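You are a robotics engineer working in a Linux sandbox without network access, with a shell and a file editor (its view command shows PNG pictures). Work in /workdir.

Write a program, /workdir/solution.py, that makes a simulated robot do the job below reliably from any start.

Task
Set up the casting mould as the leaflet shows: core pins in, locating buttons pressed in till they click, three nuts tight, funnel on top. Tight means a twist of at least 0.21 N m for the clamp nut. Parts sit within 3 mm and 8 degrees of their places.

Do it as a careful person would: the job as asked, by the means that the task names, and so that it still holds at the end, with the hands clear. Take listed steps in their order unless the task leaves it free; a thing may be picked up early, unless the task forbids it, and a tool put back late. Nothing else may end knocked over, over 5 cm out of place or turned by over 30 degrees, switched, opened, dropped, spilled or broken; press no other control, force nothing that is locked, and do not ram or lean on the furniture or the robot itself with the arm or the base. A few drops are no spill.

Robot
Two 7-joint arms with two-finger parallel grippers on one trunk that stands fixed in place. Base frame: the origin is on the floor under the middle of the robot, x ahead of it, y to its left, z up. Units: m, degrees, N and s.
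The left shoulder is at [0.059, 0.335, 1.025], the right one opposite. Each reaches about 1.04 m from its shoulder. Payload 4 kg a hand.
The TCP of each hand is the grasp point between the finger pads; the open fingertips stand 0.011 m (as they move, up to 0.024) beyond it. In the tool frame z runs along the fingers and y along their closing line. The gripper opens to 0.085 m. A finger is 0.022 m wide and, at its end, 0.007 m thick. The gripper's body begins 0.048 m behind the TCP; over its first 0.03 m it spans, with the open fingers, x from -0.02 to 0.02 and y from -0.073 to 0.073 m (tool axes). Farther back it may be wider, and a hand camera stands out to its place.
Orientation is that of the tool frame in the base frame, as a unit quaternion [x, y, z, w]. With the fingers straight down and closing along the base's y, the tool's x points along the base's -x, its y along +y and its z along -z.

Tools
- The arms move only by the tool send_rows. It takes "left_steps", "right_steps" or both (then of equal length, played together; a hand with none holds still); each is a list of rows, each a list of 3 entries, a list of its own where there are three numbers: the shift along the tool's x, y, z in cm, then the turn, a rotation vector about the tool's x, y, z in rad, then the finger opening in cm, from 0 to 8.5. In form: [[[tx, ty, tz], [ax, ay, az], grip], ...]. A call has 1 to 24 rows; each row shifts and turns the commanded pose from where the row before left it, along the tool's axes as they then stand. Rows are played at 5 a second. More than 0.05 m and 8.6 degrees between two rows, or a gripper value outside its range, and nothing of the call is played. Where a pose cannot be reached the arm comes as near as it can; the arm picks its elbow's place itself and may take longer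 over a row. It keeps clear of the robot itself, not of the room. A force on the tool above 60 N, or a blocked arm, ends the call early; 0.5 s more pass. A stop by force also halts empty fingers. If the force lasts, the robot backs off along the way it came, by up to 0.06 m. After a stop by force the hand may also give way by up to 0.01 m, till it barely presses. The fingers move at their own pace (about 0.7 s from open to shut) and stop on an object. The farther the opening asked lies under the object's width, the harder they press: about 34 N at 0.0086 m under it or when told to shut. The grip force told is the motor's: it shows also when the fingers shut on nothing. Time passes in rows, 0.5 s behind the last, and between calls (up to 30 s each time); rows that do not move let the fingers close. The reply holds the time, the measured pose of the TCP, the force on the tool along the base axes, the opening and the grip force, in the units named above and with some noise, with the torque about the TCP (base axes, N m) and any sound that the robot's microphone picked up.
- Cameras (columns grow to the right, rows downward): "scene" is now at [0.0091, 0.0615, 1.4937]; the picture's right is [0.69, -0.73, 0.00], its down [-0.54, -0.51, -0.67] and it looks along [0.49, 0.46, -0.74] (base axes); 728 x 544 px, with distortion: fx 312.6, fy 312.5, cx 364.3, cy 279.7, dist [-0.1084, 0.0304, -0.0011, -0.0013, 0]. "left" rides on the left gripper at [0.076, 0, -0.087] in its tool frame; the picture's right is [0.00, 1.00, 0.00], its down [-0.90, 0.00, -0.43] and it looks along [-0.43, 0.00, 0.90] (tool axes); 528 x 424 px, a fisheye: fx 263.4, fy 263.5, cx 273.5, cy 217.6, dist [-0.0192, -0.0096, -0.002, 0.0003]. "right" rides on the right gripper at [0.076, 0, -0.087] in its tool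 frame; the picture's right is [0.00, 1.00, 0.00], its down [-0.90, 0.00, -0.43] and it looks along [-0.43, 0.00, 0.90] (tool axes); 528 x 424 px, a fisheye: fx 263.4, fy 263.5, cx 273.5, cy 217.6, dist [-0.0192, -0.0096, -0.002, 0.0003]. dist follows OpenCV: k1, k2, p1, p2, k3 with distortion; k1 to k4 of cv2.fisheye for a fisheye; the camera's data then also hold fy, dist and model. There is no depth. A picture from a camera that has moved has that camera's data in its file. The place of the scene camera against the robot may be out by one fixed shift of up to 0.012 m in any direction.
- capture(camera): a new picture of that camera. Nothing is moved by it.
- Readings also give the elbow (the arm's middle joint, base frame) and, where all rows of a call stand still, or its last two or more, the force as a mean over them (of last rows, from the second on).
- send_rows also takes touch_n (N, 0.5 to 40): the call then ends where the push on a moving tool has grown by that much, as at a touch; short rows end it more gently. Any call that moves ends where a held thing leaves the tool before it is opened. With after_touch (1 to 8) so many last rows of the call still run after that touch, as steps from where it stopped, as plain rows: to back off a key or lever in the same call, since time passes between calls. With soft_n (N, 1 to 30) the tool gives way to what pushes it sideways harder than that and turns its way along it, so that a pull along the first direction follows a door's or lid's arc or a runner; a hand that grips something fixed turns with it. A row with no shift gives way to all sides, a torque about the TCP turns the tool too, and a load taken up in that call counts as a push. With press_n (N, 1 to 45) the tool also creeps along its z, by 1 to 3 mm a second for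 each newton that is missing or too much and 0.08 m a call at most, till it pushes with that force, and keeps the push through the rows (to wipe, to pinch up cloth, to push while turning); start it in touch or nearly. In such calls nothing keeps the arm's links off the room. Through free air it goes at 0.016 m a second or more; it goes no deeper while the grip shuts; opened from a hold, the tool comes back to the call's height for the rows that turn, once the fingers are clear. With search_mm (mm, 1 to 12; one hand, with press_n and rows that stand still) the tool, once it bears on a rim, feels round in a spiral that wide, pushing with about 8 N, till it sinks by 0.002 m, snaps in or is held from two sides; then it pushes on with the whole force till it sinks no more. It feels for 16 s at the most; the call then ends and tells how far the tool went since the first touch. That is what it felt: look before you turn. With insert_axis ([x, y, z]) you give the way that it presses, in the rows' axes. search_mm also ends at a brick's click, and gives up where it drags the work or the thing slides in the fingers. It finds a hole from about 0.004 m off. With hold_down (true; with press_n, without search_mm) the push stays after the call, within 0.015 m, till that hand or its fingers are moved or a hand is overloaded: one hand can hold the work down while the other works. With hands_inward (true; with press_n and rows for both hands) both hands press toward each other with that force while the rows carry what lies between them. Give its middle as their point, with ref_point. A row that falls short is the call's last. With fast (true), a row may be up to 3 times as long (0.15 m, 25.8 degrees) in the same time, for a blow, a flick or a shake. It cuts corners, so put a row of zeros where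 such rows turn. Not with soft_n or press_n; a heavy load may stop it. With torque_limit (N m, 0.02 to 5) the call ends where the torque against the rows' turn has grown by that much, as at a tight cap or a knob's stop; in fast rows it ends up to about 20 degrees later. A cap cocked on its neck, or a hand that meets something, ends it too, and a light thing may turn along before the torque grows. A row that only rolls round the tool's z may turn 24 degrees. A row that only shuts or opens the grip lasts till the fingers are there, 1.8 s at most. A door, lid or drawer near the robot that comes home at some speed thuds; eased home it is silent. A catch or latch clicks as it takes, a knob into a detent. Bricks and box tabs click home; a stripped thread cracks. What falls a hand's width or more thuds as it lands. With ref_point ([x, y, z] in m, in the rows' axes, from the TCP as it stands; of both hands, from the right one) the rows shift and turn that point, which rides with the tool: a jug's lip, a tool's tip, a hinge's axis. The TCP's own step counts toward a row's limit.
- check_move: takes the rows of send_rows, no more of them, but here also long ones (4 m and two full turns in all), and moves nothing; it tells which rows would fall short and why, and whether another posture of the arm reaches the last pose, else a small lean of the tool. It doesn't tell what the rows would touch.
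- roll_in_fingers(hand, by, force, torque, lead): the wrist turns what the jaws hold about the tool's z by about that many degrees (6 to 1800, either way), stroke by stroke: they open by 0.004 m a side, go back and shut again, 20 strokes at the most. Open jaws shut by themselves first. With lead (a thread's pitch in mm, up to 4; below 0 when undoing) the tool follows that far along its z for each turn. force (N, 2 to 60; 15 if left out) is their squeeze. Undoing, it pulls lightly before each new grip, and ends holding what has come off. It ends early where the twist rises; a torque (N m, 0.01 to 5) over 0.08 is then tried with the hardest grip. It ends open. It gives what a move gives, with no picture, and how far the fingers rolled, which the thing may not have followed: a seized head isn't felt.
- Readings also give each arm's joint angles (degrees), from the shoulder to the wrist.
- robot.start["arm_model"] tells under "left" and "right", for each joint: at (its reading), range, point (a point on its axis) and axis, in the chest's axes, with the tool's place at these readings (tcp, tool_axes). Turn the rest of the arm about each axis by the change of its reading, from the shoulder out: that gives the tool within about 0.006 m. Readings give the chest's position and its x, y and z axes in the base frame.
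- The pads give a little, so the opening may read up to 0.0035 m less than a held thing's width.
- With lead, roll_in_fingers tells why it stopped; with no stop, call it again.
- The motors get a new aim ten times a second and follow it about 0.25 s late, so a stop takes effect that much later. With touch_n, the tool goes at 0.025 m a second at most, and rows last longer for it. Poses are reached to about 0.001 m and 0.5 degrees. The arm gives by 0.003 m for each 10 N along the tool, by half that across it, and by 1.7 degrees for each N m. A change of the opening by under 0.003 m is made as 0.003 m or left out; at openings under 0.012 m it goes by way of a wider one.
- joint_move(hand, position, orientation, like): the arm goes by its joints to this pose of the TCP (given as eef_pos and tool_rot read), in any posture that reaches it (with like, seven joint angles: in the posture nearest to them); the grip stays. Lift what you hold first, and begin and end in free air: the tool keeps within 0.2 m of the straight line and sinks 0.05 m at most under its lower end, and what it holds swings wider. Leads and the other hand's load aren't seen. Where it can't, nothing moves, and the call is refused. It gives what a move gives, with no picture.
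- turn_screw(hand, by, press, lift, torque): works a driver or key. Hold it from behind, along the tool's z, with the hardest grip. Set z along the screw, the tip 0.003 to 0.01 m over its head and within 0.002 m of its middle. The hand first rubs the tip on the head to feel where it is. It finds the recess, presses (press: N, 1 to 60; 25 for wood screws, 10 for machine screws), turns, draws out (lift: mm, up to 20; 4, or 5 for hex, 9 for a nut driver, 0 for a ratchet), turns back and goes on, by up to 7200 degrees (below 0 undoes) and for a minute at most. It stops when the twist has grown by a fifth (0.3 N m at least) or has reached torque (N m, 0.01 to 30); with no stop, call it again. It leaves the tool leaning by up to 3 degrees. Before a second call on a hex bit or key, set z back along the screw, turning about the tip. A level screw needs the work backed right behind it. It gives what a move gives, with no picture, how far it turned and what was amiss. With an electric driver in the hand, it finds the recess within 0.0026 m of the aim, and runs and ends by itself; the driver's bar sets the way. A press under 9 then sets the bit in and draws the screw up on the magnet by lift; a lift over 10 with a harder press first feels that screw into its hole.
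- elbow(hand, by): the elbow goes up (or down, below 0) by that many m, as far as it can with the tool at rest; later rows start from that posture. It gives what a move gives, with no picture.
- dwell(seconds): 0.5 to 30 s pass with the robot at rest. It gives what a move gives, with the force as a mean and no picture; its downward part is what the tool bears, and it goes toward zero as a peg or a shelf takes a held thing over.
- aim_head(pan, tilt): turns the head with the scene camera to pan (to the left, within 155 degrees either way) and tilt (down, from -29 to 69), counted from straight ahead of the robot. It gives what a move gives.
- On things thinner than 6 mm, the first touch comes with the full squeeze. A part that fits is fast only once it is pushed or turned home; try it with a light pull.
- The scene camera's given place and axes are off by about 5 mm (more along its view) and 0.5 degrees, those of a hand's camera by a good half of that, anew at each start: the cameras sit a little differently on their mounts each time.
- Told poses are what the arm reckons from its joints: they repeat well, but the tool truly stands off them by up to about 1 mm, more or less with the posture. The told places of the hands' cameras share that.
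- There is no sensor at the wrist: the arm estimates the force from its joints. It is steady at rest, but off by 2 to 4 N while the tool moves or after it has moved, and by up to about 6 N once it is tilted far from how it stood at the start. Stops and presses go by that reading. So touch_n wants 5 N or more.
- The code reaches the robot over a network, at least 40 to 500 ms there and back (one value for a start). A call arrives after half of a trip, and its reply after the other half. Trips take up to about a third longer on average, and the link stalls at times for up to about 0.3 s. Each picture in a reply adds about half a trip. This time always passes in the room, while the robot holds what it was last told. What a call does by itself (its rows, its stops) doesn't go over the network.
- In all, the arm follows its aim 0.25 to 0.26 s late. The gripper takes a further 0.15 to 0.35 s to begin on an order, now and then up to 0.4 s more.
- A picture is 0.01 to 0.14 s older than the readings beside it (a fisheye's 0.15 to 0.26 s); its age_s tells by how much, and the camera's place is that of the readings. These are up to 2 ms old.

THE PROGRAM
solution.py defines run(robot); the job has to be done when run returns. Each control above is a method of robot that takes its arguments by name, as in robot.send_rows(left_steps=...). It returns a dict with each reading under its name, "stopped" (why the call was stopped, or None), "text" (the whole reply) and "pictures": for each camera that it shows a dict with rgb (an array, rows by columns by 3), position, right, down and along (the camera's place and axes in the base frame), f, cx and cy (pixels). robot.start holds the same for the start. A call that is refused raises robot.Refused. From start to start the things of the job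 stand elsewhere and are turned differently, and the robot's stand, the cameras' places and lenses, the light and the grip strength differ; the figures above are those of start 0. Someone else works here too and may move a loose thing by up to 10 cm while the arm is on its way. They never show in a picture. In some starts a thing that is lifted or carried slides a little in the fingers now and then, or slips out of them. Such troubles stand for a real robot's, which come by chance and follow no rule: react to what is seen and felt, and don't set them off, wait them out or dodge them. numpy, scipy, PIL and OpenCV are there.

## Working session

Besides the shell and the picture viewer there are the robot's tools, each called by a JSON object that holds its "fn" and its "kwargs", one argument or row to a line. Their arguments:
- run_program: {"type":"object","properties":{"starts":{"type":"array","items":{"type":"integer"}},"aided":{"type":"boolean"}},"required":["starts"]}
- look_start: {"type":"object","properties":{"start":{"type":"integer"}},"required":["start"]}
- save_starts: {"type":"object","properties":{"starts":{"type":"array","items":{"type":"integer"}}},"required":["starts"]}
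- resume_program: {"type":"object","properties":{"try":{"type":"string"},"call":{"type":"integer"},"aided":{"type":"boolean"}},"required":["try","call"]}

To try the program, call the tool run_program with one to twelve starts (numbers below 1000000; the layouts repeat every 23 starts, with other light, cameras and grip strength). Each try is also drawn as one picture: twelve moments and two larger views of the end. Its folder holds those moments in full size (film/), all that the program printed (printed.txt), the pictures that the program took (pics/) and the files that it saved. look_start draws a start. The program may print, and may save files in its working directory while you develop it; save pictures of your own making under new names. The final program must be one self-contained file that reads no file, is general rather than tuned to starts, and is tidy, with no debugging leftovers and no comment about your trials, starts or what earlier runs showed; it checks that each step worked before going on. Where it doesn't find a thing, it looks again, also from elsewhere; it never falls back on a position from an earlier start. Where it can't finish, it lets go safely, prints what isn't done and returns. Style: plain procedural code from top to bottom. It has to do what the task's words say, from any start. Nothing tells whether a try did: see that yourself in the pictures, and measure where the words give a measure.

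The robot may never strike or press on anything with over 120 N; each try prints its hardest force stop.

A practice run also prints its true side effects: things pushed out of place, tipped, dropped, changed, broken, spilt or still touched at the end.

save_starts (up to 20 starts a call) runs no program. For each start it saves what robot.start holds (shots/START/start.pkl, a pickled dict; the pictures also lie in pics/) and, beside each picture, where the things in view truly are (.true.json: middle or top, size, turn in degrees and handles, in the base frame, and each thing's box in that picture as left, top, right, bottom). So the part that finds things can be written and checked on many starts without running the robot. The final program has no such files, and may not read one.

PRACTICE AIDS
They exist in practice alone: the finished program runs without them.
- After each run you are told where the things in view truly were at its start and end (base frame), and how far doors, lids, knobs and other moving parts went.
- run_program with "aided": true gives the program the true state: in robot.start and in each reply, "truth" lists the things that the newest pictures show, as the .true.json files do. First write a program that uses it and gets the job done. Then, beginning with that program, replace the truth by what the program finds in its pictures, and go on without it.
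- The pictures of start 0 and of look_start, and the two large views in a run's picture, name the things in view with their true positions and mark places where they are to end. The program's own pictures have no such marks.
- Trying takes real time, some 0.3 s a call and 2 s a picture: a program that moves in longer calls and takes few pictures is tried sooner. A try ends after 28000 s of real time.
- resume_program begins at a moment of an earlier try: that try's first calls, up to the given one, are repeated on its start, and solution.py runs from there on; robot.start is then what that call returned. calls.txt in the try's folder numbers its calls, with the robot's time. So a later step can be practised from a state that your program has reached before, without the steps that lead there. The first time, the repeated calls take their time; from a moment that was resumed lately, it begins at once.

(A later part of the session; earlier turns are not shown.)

```bash
cd /workdir; ls; wc -l src/*; cat src/10_base* src/20_arm* src/30_room*
```

```text
dev.py
devtail.py
e1.py
e10.py
e11.py
e12.py
e13.py
e14.py
e15.py
e16.py
e17.py
e18.py
e2.py
e3.py
e4.py
e5.py
e6.py
e7.py
e8.py
e9.py
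ed.py
geo.py
kin.py
lg.sh
mk.sh
mont.py
off.py
off2.py
pics
rs.sh
runs
shots
solution.py
src
start0
t_a.py
t_b.py
t_c.py
t_cal.py
t_d.py
t_e.py
t_f.py
t_find.py
t_fit.py
t_g.py
t_h.py
t_i.py
t_ik.py
t_j.py
t_k.py
t_l.py
t_m.py
t_n.py
t_o.py
t_o2.py
t_p.py
t_plan.py
t_q.py
t_r.py
t_s.py
t_t.py
t_u.py
t_v.py
t_w.py
tab.py
v
   70 src/10_base.py
   43 src/20_arm.py
   98 src/30_room.py
  102 src/40_move.py
  171 src/50_camera.py
  133 src/60_shapes.py
  178 src/65_fit.py
  312 src/70_find.py
  189 src/75_look.py
  250 src/80_plan.py
  301 src/85_handle.py
  119 src/90_main.py
 1966 total
"""Sets up the casting mould in the leaflet's order.

Lengths are in m and angles in degrees. A hand pose is [x, y, z, yaw, tilt]: the hand camera looks along
yaw, the fingers lean that way by tilt, and they always close along a level line.
"""
import heapq
from contextlib import suppress
from functools import lru_cache
from itertools import combinations, islice, product
from types import SimpleNamespace as Record

import cv2
import numpy as np
from scipy.spatial.transform import Rotation

HANDS = ("left", "right")
UP = np.array([0.0, 0.0, 1.0])
WIDE = 0.085
STEPS = {"lower": 1, "pin": 3, "button": 3, "upper": 1, "plate": 1, "nut": 3, "funnel": 1}

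W = Record()  # the robot, its latest readings and all that is known of the bench


class Trouble(Exception):
    """A step did not work; the caller looks again and retries."""


# ---------------------------------------------------------------- geometry

def wrap(angle, period=360.0):
    return (angle + period / 2) % period - period / 2


def heading(angle):
    a = np.radians(angle)
    return np.stack([np.cos(a), np.sin(a), np.zeros_like(a)], -1)


def bearing(v):
    return np.degrees(np.arctan2(v[1], v[0]))


def gap(a, b):
    return float(np.hypot(a[0] - b[0], a[1] - b[1]))


def unit(v):
    return v / (np.linalg.norm(v, axis=-1, keepdims=True) + 1e-12)


def turn_z(angle):
    c, s = np.cos(np.radians(angle)), np.sin(np.radians(angle))
    return np.array([[c, -s, 0], [s, c, 0], [0, 0, 1]])


def turn_y(angle):
    c, s = np.cos(np.radians(angle)), np.sin(np.radians(angle))
    return np.array([[c, 0, s], [0, 1, 0], [-s, 0, c]])


def turn_by(rotvec):
    return cv2.Rodrigues(np.array(rotvec, float))[0]


def tool_axes(pose):
    return turn_z(pose[3]) @ turn_y(180 - pose[4])


def shifted(pose, by):
    return np.r_[pose[:3] + by, pose[3:]]


# ---------------------------------------------------------------- the arm's reach

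def read_arm(hand):
    """Link lengths, shoulder and joint signs from the robot's own model."""
    model = W.robot.start["arm_model"][hand]
    points, axes = np.array(model["point"]), np.array(model["axis"])
    links = [UP, points[3] - points[1], points[5] - points[3], np.array(model["tcp"]) - points[5]]
    return Record(shoulder=np.r_[points[0, :2], points[1, 2]] + W.robot.start["chest position"],
                  lengths=[np.linalg.norm(link) for link in links[1:]],
                  signs=[np.sign(axes[2 * i] @ links[i]) for i in range(4)],
                  opening=WIDE, command=None, camera_fix=np.zeros(6), held=None)


def posture(hand, pose):
    """Joint angles, elbow and wrist with the elbow up, and how near the arm is to a limit (1 = at it)."""
    arm = W.arms[hand]
    upper, fore, tool = arm.lengths
    axes = tool_axes(pose)
    wrist = pose[:3] - tool * axes[:, 2]
    to_wrist = wrist - arm.shoulder
    span, level, swing = np.linalg.norm(to_wrist), np.hypot(*to_wrist[:2]), bearing(to_wrist)
    bend = np.arccos(np.clip((span ** 2 - upper ** 2 - fore ** 2) / (2 * upper * fore), -1, 1))
    lean = np.arctan2(level, to_wrist[2]) - np.arctan2(fore * np.sin(bend), upper + fore * np.cos(bend))
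    lean, bend = np.degrees([lean, bend])
    elbow = arm.shoulder + upper * turn_z(swing) @ turn_y(lean)[:, 2]
    m = turn_y(-lean - bend) @ turn_z(-swing) @ axes
    twist, nod = bearing(m[:, 2]), np.degrees(np.arccos(np.clip(m[2, 2], -1, 1)))
    roll = np.degrees(np.arctan2(-m[2, 1], m[2, 0]))
    s = arm.signs
    joints = np.array([s[0] * swing, lean, 0, bend, s[2] * twist, nod, s[3] * roll])
    strain = max(abs(span - 0.5) / 0.222, abs(nod - 66) / 47, abs(twist) / 115, abs(roll) / 164,
                 abs(swing) / 140, 0.19 / max(level, 0.01))
    return Record(joints=joints, elbow=elbow, wrist=wrist, strain=strain)


def unwound(hand, pose, roll=None):
    """The pose with its yaw in the full turn that has the wrist at about that roll, or well away from its stops."""
    if roll is None:
        roll = posture(hand, pose).joints[6]
    middle = bearing(pose[:3] - W.arms[hand].shoulder) + 180 - roll * W.arms[hand].signs[3]
    return np.r_[pose[:3], middle + wrap(pose[3] - middle), pose[4]]


# ---------------------------------------------------------------- keeping clear of things

def tip_reach(opening):
    """How far the fingertips stand beyond the TCP; they swing forward as they shut."""
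    return np.sqrt(0.0575 ** 2 - (opening / 2 - 0.0057) ** 2) - 0.0332


@lru_cache(maxsize=None)
def hand_balls(opening):
    """The hand as balls [x, y, z, radius] in the tool frame; the first 48 are the two pads."""
    half, tip = opening * 500, tip_reach(opening) * 1000
    outer = 63 - 8 * (1 - opening / WIDE)
    finger = [(x, half + 3.5, tip - 3.5 - 4.4 * k, 3.5) for x in (-7.8, 0, 7.8) for k in range(8)]
    links = [(x, half + 8.5, tip - 11 - 6 * k, 5) for x in (-3, 3) for k in range(6)]
    links += [(x, half + y, tip - z, 7) for x in (-6.5, 6.5) for y, z in ((8, 44), (16, 47), (25, 50))]
    for s in np.linspace(0.17, 1, 6):
        links.append((0, (half + 25) * (1 - s) + outer * s, (tip - 50) * (1 - s) - (70 + half * 0.45) * s, 9))
        links += [(x, (half + 7.5) * (1 - s) + 13 * s, (tip - 48) * (1 - s) - 78 * s, 7) for x in (-12.5, 12.5)]
    links += [(0, 20, -70, 20), (0, 40, -86, 16), (-38, 8, -96, 16), (-38, 8, -112, 16), (50, 26, -155, 25)]
    body = [(0, 0, -68, 20), (80, 0, -98, 20), (55, 0, -112, 12), (50, 0, -155, 25)]
    body += [(x, y, -110, 14) for x, y, _ in 25 * heading(np.arange(0, 360, 45))]
    body += [(0, 0, -z, 41 if z < 200 else 49) for z in range(135, 320, 30)]
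    mirror = np.array([1, -1, 1, 1])
    return np.vstack([finger, finger * mirror, links, links * mirror, body]) / 1000


def post(centre, radius, top):
    return [centre[0], centre[1], 0, 0, 0, radius, top]


def block(centre, yaw, half_length, half_width, top):
    return [centre[0], centre[1], yaw, half_length, half_width, 0, top]


def distances(points, solids):
    """Distance from each point to the nearest of the upright solids made by post() and block()."""
    solids = np.asarray(solids)
    dx, dy = points[:, :1] - solids[:, 0], points[:, 1:2] - solids[:, 1]
    c, s = np.cos(np.radians(solids[:, 2])), np.sin(np.radians(solids[:, 2]))
    u, v = np.abs(dx * c + dy * s) - solids[:, 3], np.abs(dy * c - dx * s) - solids[:, 4]
    side = np.hypot(np.maximum(u, 0), np.maximum(v, 0)) + np.minimum(np.maximum(u, v), 0) - solids[:, 5]
    above = points[:, 2:] - solids[:, 6]
    return (np.hypot(np.maximum(side, 0), np.maximum(above, 0)) + np.minimum(np.maximum(side, above), 0)).min(1)


def clearance(hand, pose, balls, solids):
    """Least distance of hand, load and forearm from the solids; -1 if the pose is out of reach."""
    arm = posture(hand, pose)
    if arm.strain > 1:
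        return -1.0
    forearm = np.linspace(arm.wrist, arm.elbow, 5)
    points = np.vstack([balls[:, :3] @ tool_axes(pose).T + pose[:3], forearm])
    return float((distances(points, solids) - np.r_[balls[:, 3], [0.06] * 5]).min())


def effort(a, b):
    return np.linalg.norm(a[:3] - b[:3]) + 0.0012 * abs(a[3] - b[3]) + 0.002 * abs(a[4] - b[4])


def find_way(hand, start, goal, balls, solids, margin=0.012):
    """The shortest chain of straight moves that stays in reach and clear, or None."""
    shoulder = W.arms[hand].shoulder
    nodes = [start, goal]
    tilts = {start[4], goal[4]} | (set() if W.arms[hand].held else {0.0})
    for end in (start, goal):
        inward = heading(bearing(shoulder - end[:3]))
        for lift in (0.0, 0.03, 0.07, 0.12, 0.2, 0.3):
            for pull in (-0.1, 0.0, 0.04, 0.1, 0.22):
                nodes += [np.r_[end[:3] + lift * UP + pull * inward, end[3], tilt] for tilt in tilts]
    nodes = nodes[:2] + [n for n in nodes[2:] if clearance(hand, n, balls, solids) > margin]
    ends = [(end, clearance(hand, end, balls, solids)) for end in (start, goal)]

    def free(a, b):
        count = int(effort(a, b) / 0.012) + 2
        for s in sorted(np.linspace(0, 1, count + 1)[1:-1], key=lambda s: abs(s - 0.5)):
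            pose = a + s * (b - a)
            need = min([margin] + [room - 0.001 + 0.15 * effort(pose, end) for end, room in ends])
            if clearance(hand, pose, balls, solids) < need:
                return False
        return True

    ways, offers = {}, [(0.0, 0.0, 0, [])]
    for _ in range(1500):
        if not offers:
            break
        _, cost, i, before = heapq.heappop(offers)
        if i in ways or (before and not free(nodes[before[-1]], nodes[i])):
            continue
        ways[i] = before + [i]
        if i == 1:
            return [nodes[k] for k in ways[i][1:]]
        for k, node in enumerate(nodes):
            if k not in ways:
                total = cost + effort(nodes[i], node) + 0.03
                heapq.heappush(offers, (total + 1.3 * effort(node, goal), total, k, ways[i]))
    return None
```

```bash
cd /workdir; cat src/40_move* src/50_camera* src/60_shapes*
```

```text
# ---------------------------------------------------------------- moving

def call(control, **arguments):
    try:
        reply = getattr(W.robot, control)(**arguments)
    except W.robot.Refused as refusal:
        raise Trouble("%s was refused: %s" % (control, refusal))
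    W.now.update(reply)
    W.sounds += str(reply.get("heard", ""))
    return reply


def measured(hand):
    return np.array(W.now[hand + "_eef_pos"]), Rotation.from_quat(W.now[hand + "_tool_rot"]).as_matrix()


def width(hand):
    return W.now[hand + "_gripper_width"]


def where(hand):
    position, axes = measured(hand)
    yaw = bearing(axes[:, 1]) - 90
    tilt = np.degrees(np.arctan2(axes[:, 2] @ heading(yaw), -axes[2, 2]))
    return unwound(hand, np.r_[position, yaw, tilt], W.now[hand + "_joint angles"][6])


def rows_through(hand, poses, pace):
    """Rows that lead from the pose last commanded through the poses, pace metres a row at most."""
    position, axes = W.arms[hand].command
    last, rows = np.r_[position, where(hand)[3:]], []
    for pose in poses:
        step = pose - last
        count = int(max(np.linalg.norm(step[:3]) / pace, np.hypot(*step[3:]) / min(8.0, 330 * pace))) + 1
        for k in range(1, count + 1):
            then = last + step * k / count
            turn = Rotation.from_matrix(axes.T @ tool_axes(then)).as_rotvec()
            rows.append([(100 * axes.T @ (then[:3] - position)).tolist(), turn.tolist(), 100 * W.arms[hand].opening])
            position, axes = then[:3], tool_axes(then)
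        last = pose
    return rows


def follow(hand, poses, pace=0.04, **options):
    """Moves in straight lines through the poses. Tells why the move was stopped, if it was."""
    arm = W.arms[hand]
    rows = rows_through(hand, poses, pace) + [[[0, 0, 0], [0, 0, 0], 100 * arm.opening]] * 2
    stopped = None
    for first in range(0, len(rows), 24):
        stopped = call("send_rows", **{hand + "_steps": rows[first:first + 24]}, **options)["stopped"]
        if stopped:
            break
    arm.command = (poses[-1][:3], tool_axes(poses[-1]))
    position, axes = measured(hand)
    if stopped or np.linalg.norm(position - arm.command[0]) > 0.003 or np.abs(axes - arm.command[1]).max() > 0.03:
        arm.command = (position, axes)
    if arm.held and (width(hand) < 0.005 or "left the tool" in str(stopped)):
        raise Trouble("the %s slipped out of the fingers" % drop(hand).kind)
    return stopped


def drop(hand):
    """Lists the part that has left the fingers as lying somewhere under them."""
    arm = W.arms[hand]
    position, axes = measured(hand)
    thing = part(arm.held.thing.kind, np.r_[(position + axes @ arm.held.position)[:2], W.top])
    arm.held, thing.astray = None, True
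    W.things.append(thing)
    return thing


def settle(hand, pose):
    """Goes to the pose and trims away what the joints' friction leaves."""
    arm = W.arms[hand]
    follow(hand, [pose], pace=0.02)
    for _ in range(4):
        position, axes = measured(hand)
        off, askew = position - pose[:3], Rotation.from_matrix(axes @ tool_axes(pose).T).as_rotvec()
        if np.linalg.norm(off) < 0.0006 and np.linalg.norm(askew) < 0.004:
            break
        arm.command = (arm.command[0] + 0.6 * off, turn_by(0.6 * askew) @ arm.command[1])
        follow(hand, [pose])


def set_opening(hand, opening):
    W.arms[hand].opening = opening
    call("send_rows", **{hand + "_steps": [[[0, 0, 0], [0, 0, 0], 100 * opening]]})


def swing_to(hand, pose):
    """Moves by the joints, into the elbow-up posture that the plans assume."""
    call("joint_move", hand=hand, position=pose[:3].tolist(), like=posture(hand, pose).joints.tolist(),
         orientation=Rotation.from_matrix(tool_axes(pose)).as_quat().tolist())
    W.arms[hand].command = measured(hand)


def rest_pose(hand):
    side = 1 if hand == "left" else -1
    place = W.arms[hand].shoulder + 0.36 * heading(40 * side) + 0.2 * UP
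    return unwound(hand, np.r_[place, -10 * side, 0])


# ---------------------------------------------------------------- cameras

def make_view(picture, hand=None, tool=None, opening=WIDE):
    """A picture with its lens and place; the pixels that the hand or the lens' rim hide are marked."""
    view = Record(hand=hand, lens=picture, rgb=picture["rgb"].astype(np.float32), channels={}, tool=tool,
                  told=(np.array(picture["position"], float),
                        np.array([picture["right"], picture["down"], picture["along"]], float).T))
    usable = np.ones(view.rgb.shape[:2], np.uint8)
    if hand:
        rows, columns = np.indices(usable.shape)
        usable[np.hypot(columns - columns.mean(), rows - rows.mean()) > 0.5 * usable.shape[1]] = 0
        balls = hand_balls(opening)
        balls = balls[balls[:, 2] > -0.09]
        centres = balls[:, :3] @ tool[1].T + tool[0]
        sizes = 1.1 * picture["f"] * balls[:, 3] / np.linalg.norm(centres - eye(view)[0], axis=1)
        for pixel, size in zip(project(view, centres), sizes):
            cv2.circle(usable, (round(pixel[0]), round(pixel[1])), round(size) + 3, 0, -1)
    usable[:2] = usable[-2:] = usable[:, :2] = usable[:, -2:] = 0
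    view.usable = usable
    return view


def capture(hand):
    """A picture from a hand's camera, once the arm has come to rest."""
    call("dwell", seconds=0.5)
    return make_view(W.robot.capture(camera=hand)["pictures"][hand], hand, measured(hand), width(hand))


def eye(view, fix=None):
    """Place and axes of the camera, with the error of its mount taken out."""
    position, axes = view.told
    if fix is None and view.hand:
        fix = W.arms[view.hand].camera_fix
    return view.told if fix is None else (position + axes @ fix[:3], axes @ turn_by(fix[3:6]))


def lens_radius(lens, angle):
    """Distance from the picture's middle, in focal lengths, of a ray at this angle to the axis."""
    k = lens["dist"]
    if lens["model"] == "fisheye":
        return angle * np.polyval([k[3], k[2], k[1], k[0], 1], angle ** 2)
    slope = np.tan(np.minimum(angle, 1.3))
    return slope * np.polyval([k[4], k[1], k[0], 1], slope ** 2)


def project(view, points):
    position, axes = eye(view)
    local = (points - position) @ axes
    aside = np.hypot(local[..., 0], local[..., 1]) + 1e-12
    lens = view.lens
    scale = lens_radius(lens, np.minimum(np.arctan2(aside, local[..., 2]), 1.5)) / aside
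    return local[..., :2] * scale[..., None] * [lens["f"], lens["fy"]] + [lens["cx"], lens["cy"]]


def on_level(view, pixels, z, fix=None):
    """Where the rays through the pixels meet the level plane at height z."""
    lens = view.lens
    flat = (pixels - np.array([lens["cx"], lens["cy"]])) / [lens["f"], lens["fy"]]
    angles = np.linspace(0, 1.25, 500)
    angle = np.interp(np.linalg.norm(flat, axis=-1), lens_radius(lens, angles), angles)[..., None]
    position, axes = eye(view, fix)
    ray = np.concatenate([unit(flat) * np.sin(angle), np.cos(angle)], -1) @ axes.T
    return position + ray * ((z - position[2]) / np.minimum(ray[..., 2:], -1e-3))


def sample(image, pixels, method=cv2.INTER_LINEAR):
    return cv2.remap(image, pixels.astype(np.float32), None, method)


def level_grid(centre, z, half, step):
    offsets = np.arange(-half, half, step)
    x, y = np.meshgrid(centre[0] + offsets, centre[1] + offsets)
    return np.stack([x, y, np.full_like(x, z)], -1)


def from_above(view, grid):
    """The picture laid onto a level grid, and which of its cells the picture shows."""
    pixels = project(view, grid)
    return sample(view.rgb, pixels, cv2.INTER_CUBIC), sample(view.usable, pixels, cv2.INTER_NEAREST) > 0


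def blur(image, sigma):
    return cv2.GaussianBlur(np.asarray(image, np.float32), (0, 0), sigma)


def balance(view):
    """Scales the colours so that the grey bench top reads 1 in each."""
    colours, shown = from_above(view, level_grid(W.middle, W.top, 0.25, 0.005))
    colours = colours[shown] if shown.sum() > 200 else view.rgb[view.usable > 0]
    greyish = colours[np.ptp(colours, axis=1) < 0.3 * colours.max(1)]
    typical = np.median(greyish.mean(1))
    view.rgb = view.rgb / np.median(greyish[np.abs(greyish.mean(1) - typical) < 0.3 * typical], axis=0)
    view.rgb, view.channels = view.rgb.astype(np.float32), {}
    return view


def grain(view, grid, step):
    """The bench's fine pattern as seen from above, and where there is nothing but that pattern."""
    colours, shown = from_above(view, grid)
    light = np.log(np.maximum(colours.mean(2), 0.05))
    pattern = blur(light, 0.0008 / step) - blur(light, 0.004 / step)
    smooth = blur(colours, 0.002 / step)
    plain = shown & (np.abs(pattern) < 0.2) & (np.ptp(smooth, axis=2) < 0.17 * smooth.mean(2))
    plain &= (smooth.mean(2) > 0.55) & (smooth.mean(2) < 1.35)
    size = int(0.008 / step) | 1
    return pattern, cv2.erode(plain.astype(np.uint8), np.ones((size, size))) > 0


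def match_grain(views, step, reach):
    """For pairs of views, each view's number with the pixels at which it shows the same bench spots as the other."""
    grid = level_grid(W.middle, W.top, 0.42, step)
    grains = [grain(view, grid, step) for view in views]
    half, slack, matches = 14, int(reach / step) + 1, []
    spots = range(half + slack, len(grid) - half - slack, 2 * half - 6)
    for i, j in combinations(range(len(views)), 2):
        (first, first_plain), (second, second_plain) = grains[i], grains[j]
        pairs = []
        for row, column in product(spots, spots):
            patch = np.s_[row - half:row + half + 1, column - half:column + half + 1]
            if not (first_plain[patch].all() and second_plain[patch].mean() > 0.9):
                continue
            around = second[row - half - slack:row + half + slack + 1, column - half - slack:column + half + slack + 1]
            likeness = cv2.matchTemplate(around, first[patch], cv2.TM_CCOEFF_NORMED)
            _, best, _, (x, y) = cv2.minMaxLoc(likeness)
            if best > 0.5 and 0 < x < 2 * slack and 0 < y < 2 * slack:
                shift = [x + peak(*likeness[y, x - 1:x + 2]) - slack, y + peak(*likeness[y - 1:y + 2, x]) - slack, 0]
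                pairs.append([grid[row, column], grid[row, column] + step * np.array(shift)])
        if pairs:
            pairs = np.array(pairs)
            matches.append([(i, project(views[i], pairs[:, 0])), (j, project(views[j], pairs[:, 1]))])
    return matches


def peak(before, at, after):
    """Offset of a parabola's top from the middle of three samples."""
    return np.clip(0.5 * (before - after) / np.minimum(before - 2 * at + after, -1e-9), -1, 1)


def calibrate(views, step, reach, height_doubt=0.005):
    """Finds the bench's height and the cameras' mounting errors that make the views agree on the grain.

    The unknowns are the height, six for each camera's mount, and six for the small error of each view's pose.
    """
    rows, misses = [], []
    for pair in match_grain(views, step, reach):
        row, miss = np.zeros((pair[0][1].size, 13 + 6 * len(views))), 0
        for sign, (k, pixels) in zip((1, -1), pair):
            view, fix = views[k], W.arms[views[k].hand].camera_fix
            spots = [on_level(view, pixels, W.top + d[0], fix + d[1:])[:, :2].ravel() for d in 1e-5 * np.eye(8, 7)]
            slopes = sign * (np.array(spots[:7]) - spots[7]).T / 1e-5
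            row[:, 0] += slopes[:, 0]
            for first in (1 + 6 * HANDS.index(view.hand), 13 + 6 * k):
                row[:, first:first + 6] += slopes[:, 1:]
            miss -= sign * spots[7]
        rows.append(row)
        misses.append(miss)
    if sum(map(len, misses)) < 50:
        raise Trouble("too little of the bench top is seen to set the cameras by")
    rows, misses = np.vstack(rows), np.concatenate(misses)
    spread = np.r_[height_doubt, np.tile(np.repeat([0.002, 0.004], 3), 2), np.tile(np.repeat([0.0004, 0.0008], 3), len(views))]
    so_far = np.r_[0, W.arms["left"].camera_fix, W.arms["right"].camera_fix, np.zeros(6 * len(views))]
    change = np.zeros(len(spread))
    for scale in np.geomspace(reach, 0.25 * step, 8):
        trust = 1 / (scale ** 2 + (misses - rows @ change) ** 2)
        change = np.linalg.solve(rows.T @ (rows * trust[:, None]) + np.diag(spread ** -2),
                                 rows.T @ (trust * misses) - so_far * spread ** -2)
    W.top += change[0]
    W.arms["left"].camera_fix += change[1:7]
    W.arms["right"].camera_fix += change[7:13]


# ---------------------------------------------------------------- the parts' shapes

STUD_CIRCLE, BUTTON_CIRCLE, PIN_CIRCLE = 0.064, 0.039, 0.0358
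TABLE_TOP, STUD_TOP, HALF, PLATE, RACK_TOP = 0.014, 0.074, 0.016, 0.008, 0.016
SUNK = {"pin": 0.009, "button": 0.007, "funnel": 0.014}  # how deep a part sits in its hole
LEAFLET_WIDTH, LEAFLET_HEIGHT, LEAFLET_DEPTH = 0.42, 0.265, 0.134
THIRDS = np.array([0.0, 120.0, 240.0])
RACK_HOLES = np.array([[x, y, RACK_TOP] for y in (-0.021, 0.021) for x in (-0.045, 0, 0.045)])


def wall(centre, radius, low, high, hole=False, sign=1, arc=(0, 360)):
    """Points along an upright round wall: rows of x, y, low, high, outward x and y, sign of the contrast."""
    count = max(10, int(np.radians(arc[1] - arc[0]) * radius / 0.004))
    out = heading(arc[0] + (np.arange(count) + 0.5) * (arc[1] - arc[0]) / count)[:, :2]
    return np.c_[centre[:2] + radius * out, np.tile([low, high], (count, 1)), -out if hole else out, [sign] * count]


def straight_wall(start, end, low, high):
    """Like wall(), for a flat face that has the part on its left."""
    count = int(gap(start, end) / 0.004)
    out = unit(np.array([end[1] - start[1], start[0] - end[0]]))
    return np.c_[np.linspace(start[:2], end[:2], count), np.tile([low, high, *out, 1], (count, 1))]


def holes(circle, first, radius, z, sign=1):
    return [wall(circle * heading(a), radius, z, z, True, sign) for a in first + THIRDS]


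def lathe(*profile, at=(0, 0, 0)):
    """A convex turned piece from (radius, height) pairs in mm, from the bottom up."""
    profile = [(0, profile[0][1]), *profile, (0, profile[-1][1])]
    return Record(at=np.array(at, float), profile=np.array(profile) / 1000)


def shape(channel, radius, height, walls=(), pieces=(), sign=1, contrast=0.1, period=120):
    return Record(channel=channel, radius=radius, height=height, pieces=pieces, sign=sign, contrast=contrast,
                  period=period, walls=np.vstack(walls) if walls else np.zeros((0, 7)))


def plate_walls():
    walls = [wall(0 * UP, 0.0182, 0, PLATE, True)]
    for a in THIRDS:
        along, across = heading(a), 0.011 * heading(a + 90)
        walls += [wall(STUD_CIRCLE * along, 0.011, 0, PLATE, arc=(a - 90, a + 90)),
                  wall(STUD_CIRCLE * along, 0.0045, PLATE, PLATE, True),
                  wall(0 * UP, 0.031, 0, PLATE, arc=(a + 28, a + 92)),
                  straight_wall(0.033 * along - across, STUD_CIRCLE * along - across, 0, PLATE),
                  straight_wall(STUD_CIRCLE * along + across, 0.033 * along + across, 0, PLATE)]
    return walls


def rack_walls():
    corners = np.array([[1, 1], [-1, 1], [-1, -1], [1, -1], [1, 1]]) * [0.066, 0.036]
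    return ([straight_wall(a, b, 0, RACK_TOP) for a, b in zip(corners, corners[1:])]
            + [wall(hole, 0.0047, RACK_TOP, RACK_TOP, True) for hole in RACK_HOLES])


def studs(lowest):
    return [lathe((4, 1000 * lowest), (4, 70), (3, 74), at=STUD_CIRCLE * heading(a)) for a in THIRDS]


SHAPES = {
    "table": shape("light", 0.08, TABLE_TOP, [wall(0 * UP, 0.08, TABLE_TOP, TABLE_TOP, sign=0)], studs(0.016),
                   sign=0, contrast=0.05),
    "lower": shape("red", 0.075, HALF, [wall(0 * UP, 0.075, 0, HALF), wall(0 * UP, 0.0175, HALF, HALF, True),
                                        *holes(STUD_CIRCLE, 0, 0.0045, HALF), *holes(BUTTON_CIRCLE, 0, 0.0045, HALF),
                                        *holes(PIN_CIRCLE, 60, 0.0045, HALF)]),
    "upper": shape("dark", 0.075, HALF, [wall(0 * UP, 0.075, 0, HALF), wall(0 * UP, 0.0175, HALF, HALF, True, -1),
                                         *holes(STUD_CIRCLE, 0, 0.0045, HALF, -1),
                                         *holes(BUTTON_CIRCLE, 0, 0.0072, HALF, -1),
                                         *holes(PIN_CIRCLE, 60, 0.0072, HALF, -1)]),
    "plate": shape("blue", 0.075, PLATE, plate_walls()),
    "rack": shape("red", 0.077, RACK_TOP, rack_walls(), contrast=0.05, period=180),
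    "funnel": shape("sharp", 0.027, 0.046, [wall(0 * UP, 0.0235, 0.046, 0.046, sign=0)],
                    [lathe((15, 0), (17, 3), (17, 14)), lathe((22, 14), (27, 22), (27, 46))], sign=0, contrast=0.03, period=0),
    "nut": shape("yellow", 0.015, 0.014, [wall(0 * UP, 0.0035, 0.014, 0.014, True)],
                 [lathe((8, 0), (8, 5.5)), lathe((14.2, 5.5), (14.8, 6.1), (14.8, 13.4), (14.2, 14))], period=0),
    "pin": shape("yellow", 0.0065, 0.024, period=0,
                 pieces=[lathe((2.4, 0), (3.7, 2), (3.7, 8.5)), lathe((5, 8.5), (6, 9.3), (6, 18.5), (4.3, 23.8))]),
    "button": shape("sharp", 0.0065, 0.0196, sign=0, contrast=0.02, period=0,
                    pieces=[lathe((2.4, 0), (4.3, 2), (4.3, 7.1)), lathe((6.5, 7.1), (6.5, 16), (4, 19.6))]),
}


def part(kind, position, axes=None):
    """A part's origin is the middle of its underside, and its z points up when it stands as in the mould."""
    return Record(kind=kind, shape=SHAPES[kind], position=np.array(position, float), axes=np.eye(3) if axes is None else axes,
                  score=0.0, squash=0.0, seated=kind == "table", astray=False, handled=False, failures=0)


def middle(thing):
    return thing.position + thing.axes[:, 2] * thing.shape.height / 2


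def yaw_of(thing):
    return bearing(thing.axes[:, 0])


def lying(thing):
    return abs(thing.axes[2, 2]) < 0.7


def small(thing):
    return thing.shape.radius < 0.01


def ring(thing):
    """Whether the part is one of the three that go over the studs."""
    return thing.kind in ("lower", "upper", "plate")


def rubber(thing):
    return thing.kind in ("lower", "upper")


def those(kind):
    return [thing for thing in W.things if thing.kind == kind]


def the(kind):
    if not those(kind):
        raise Trouble("the %s is not found" % kind)
    return those(kind)[0]


def others(*skip):
    return [thing for thing in W.things if not any(thing is other for other in skip)]


def mould():
    return [thing for thing in W.things if thing.seated]
```

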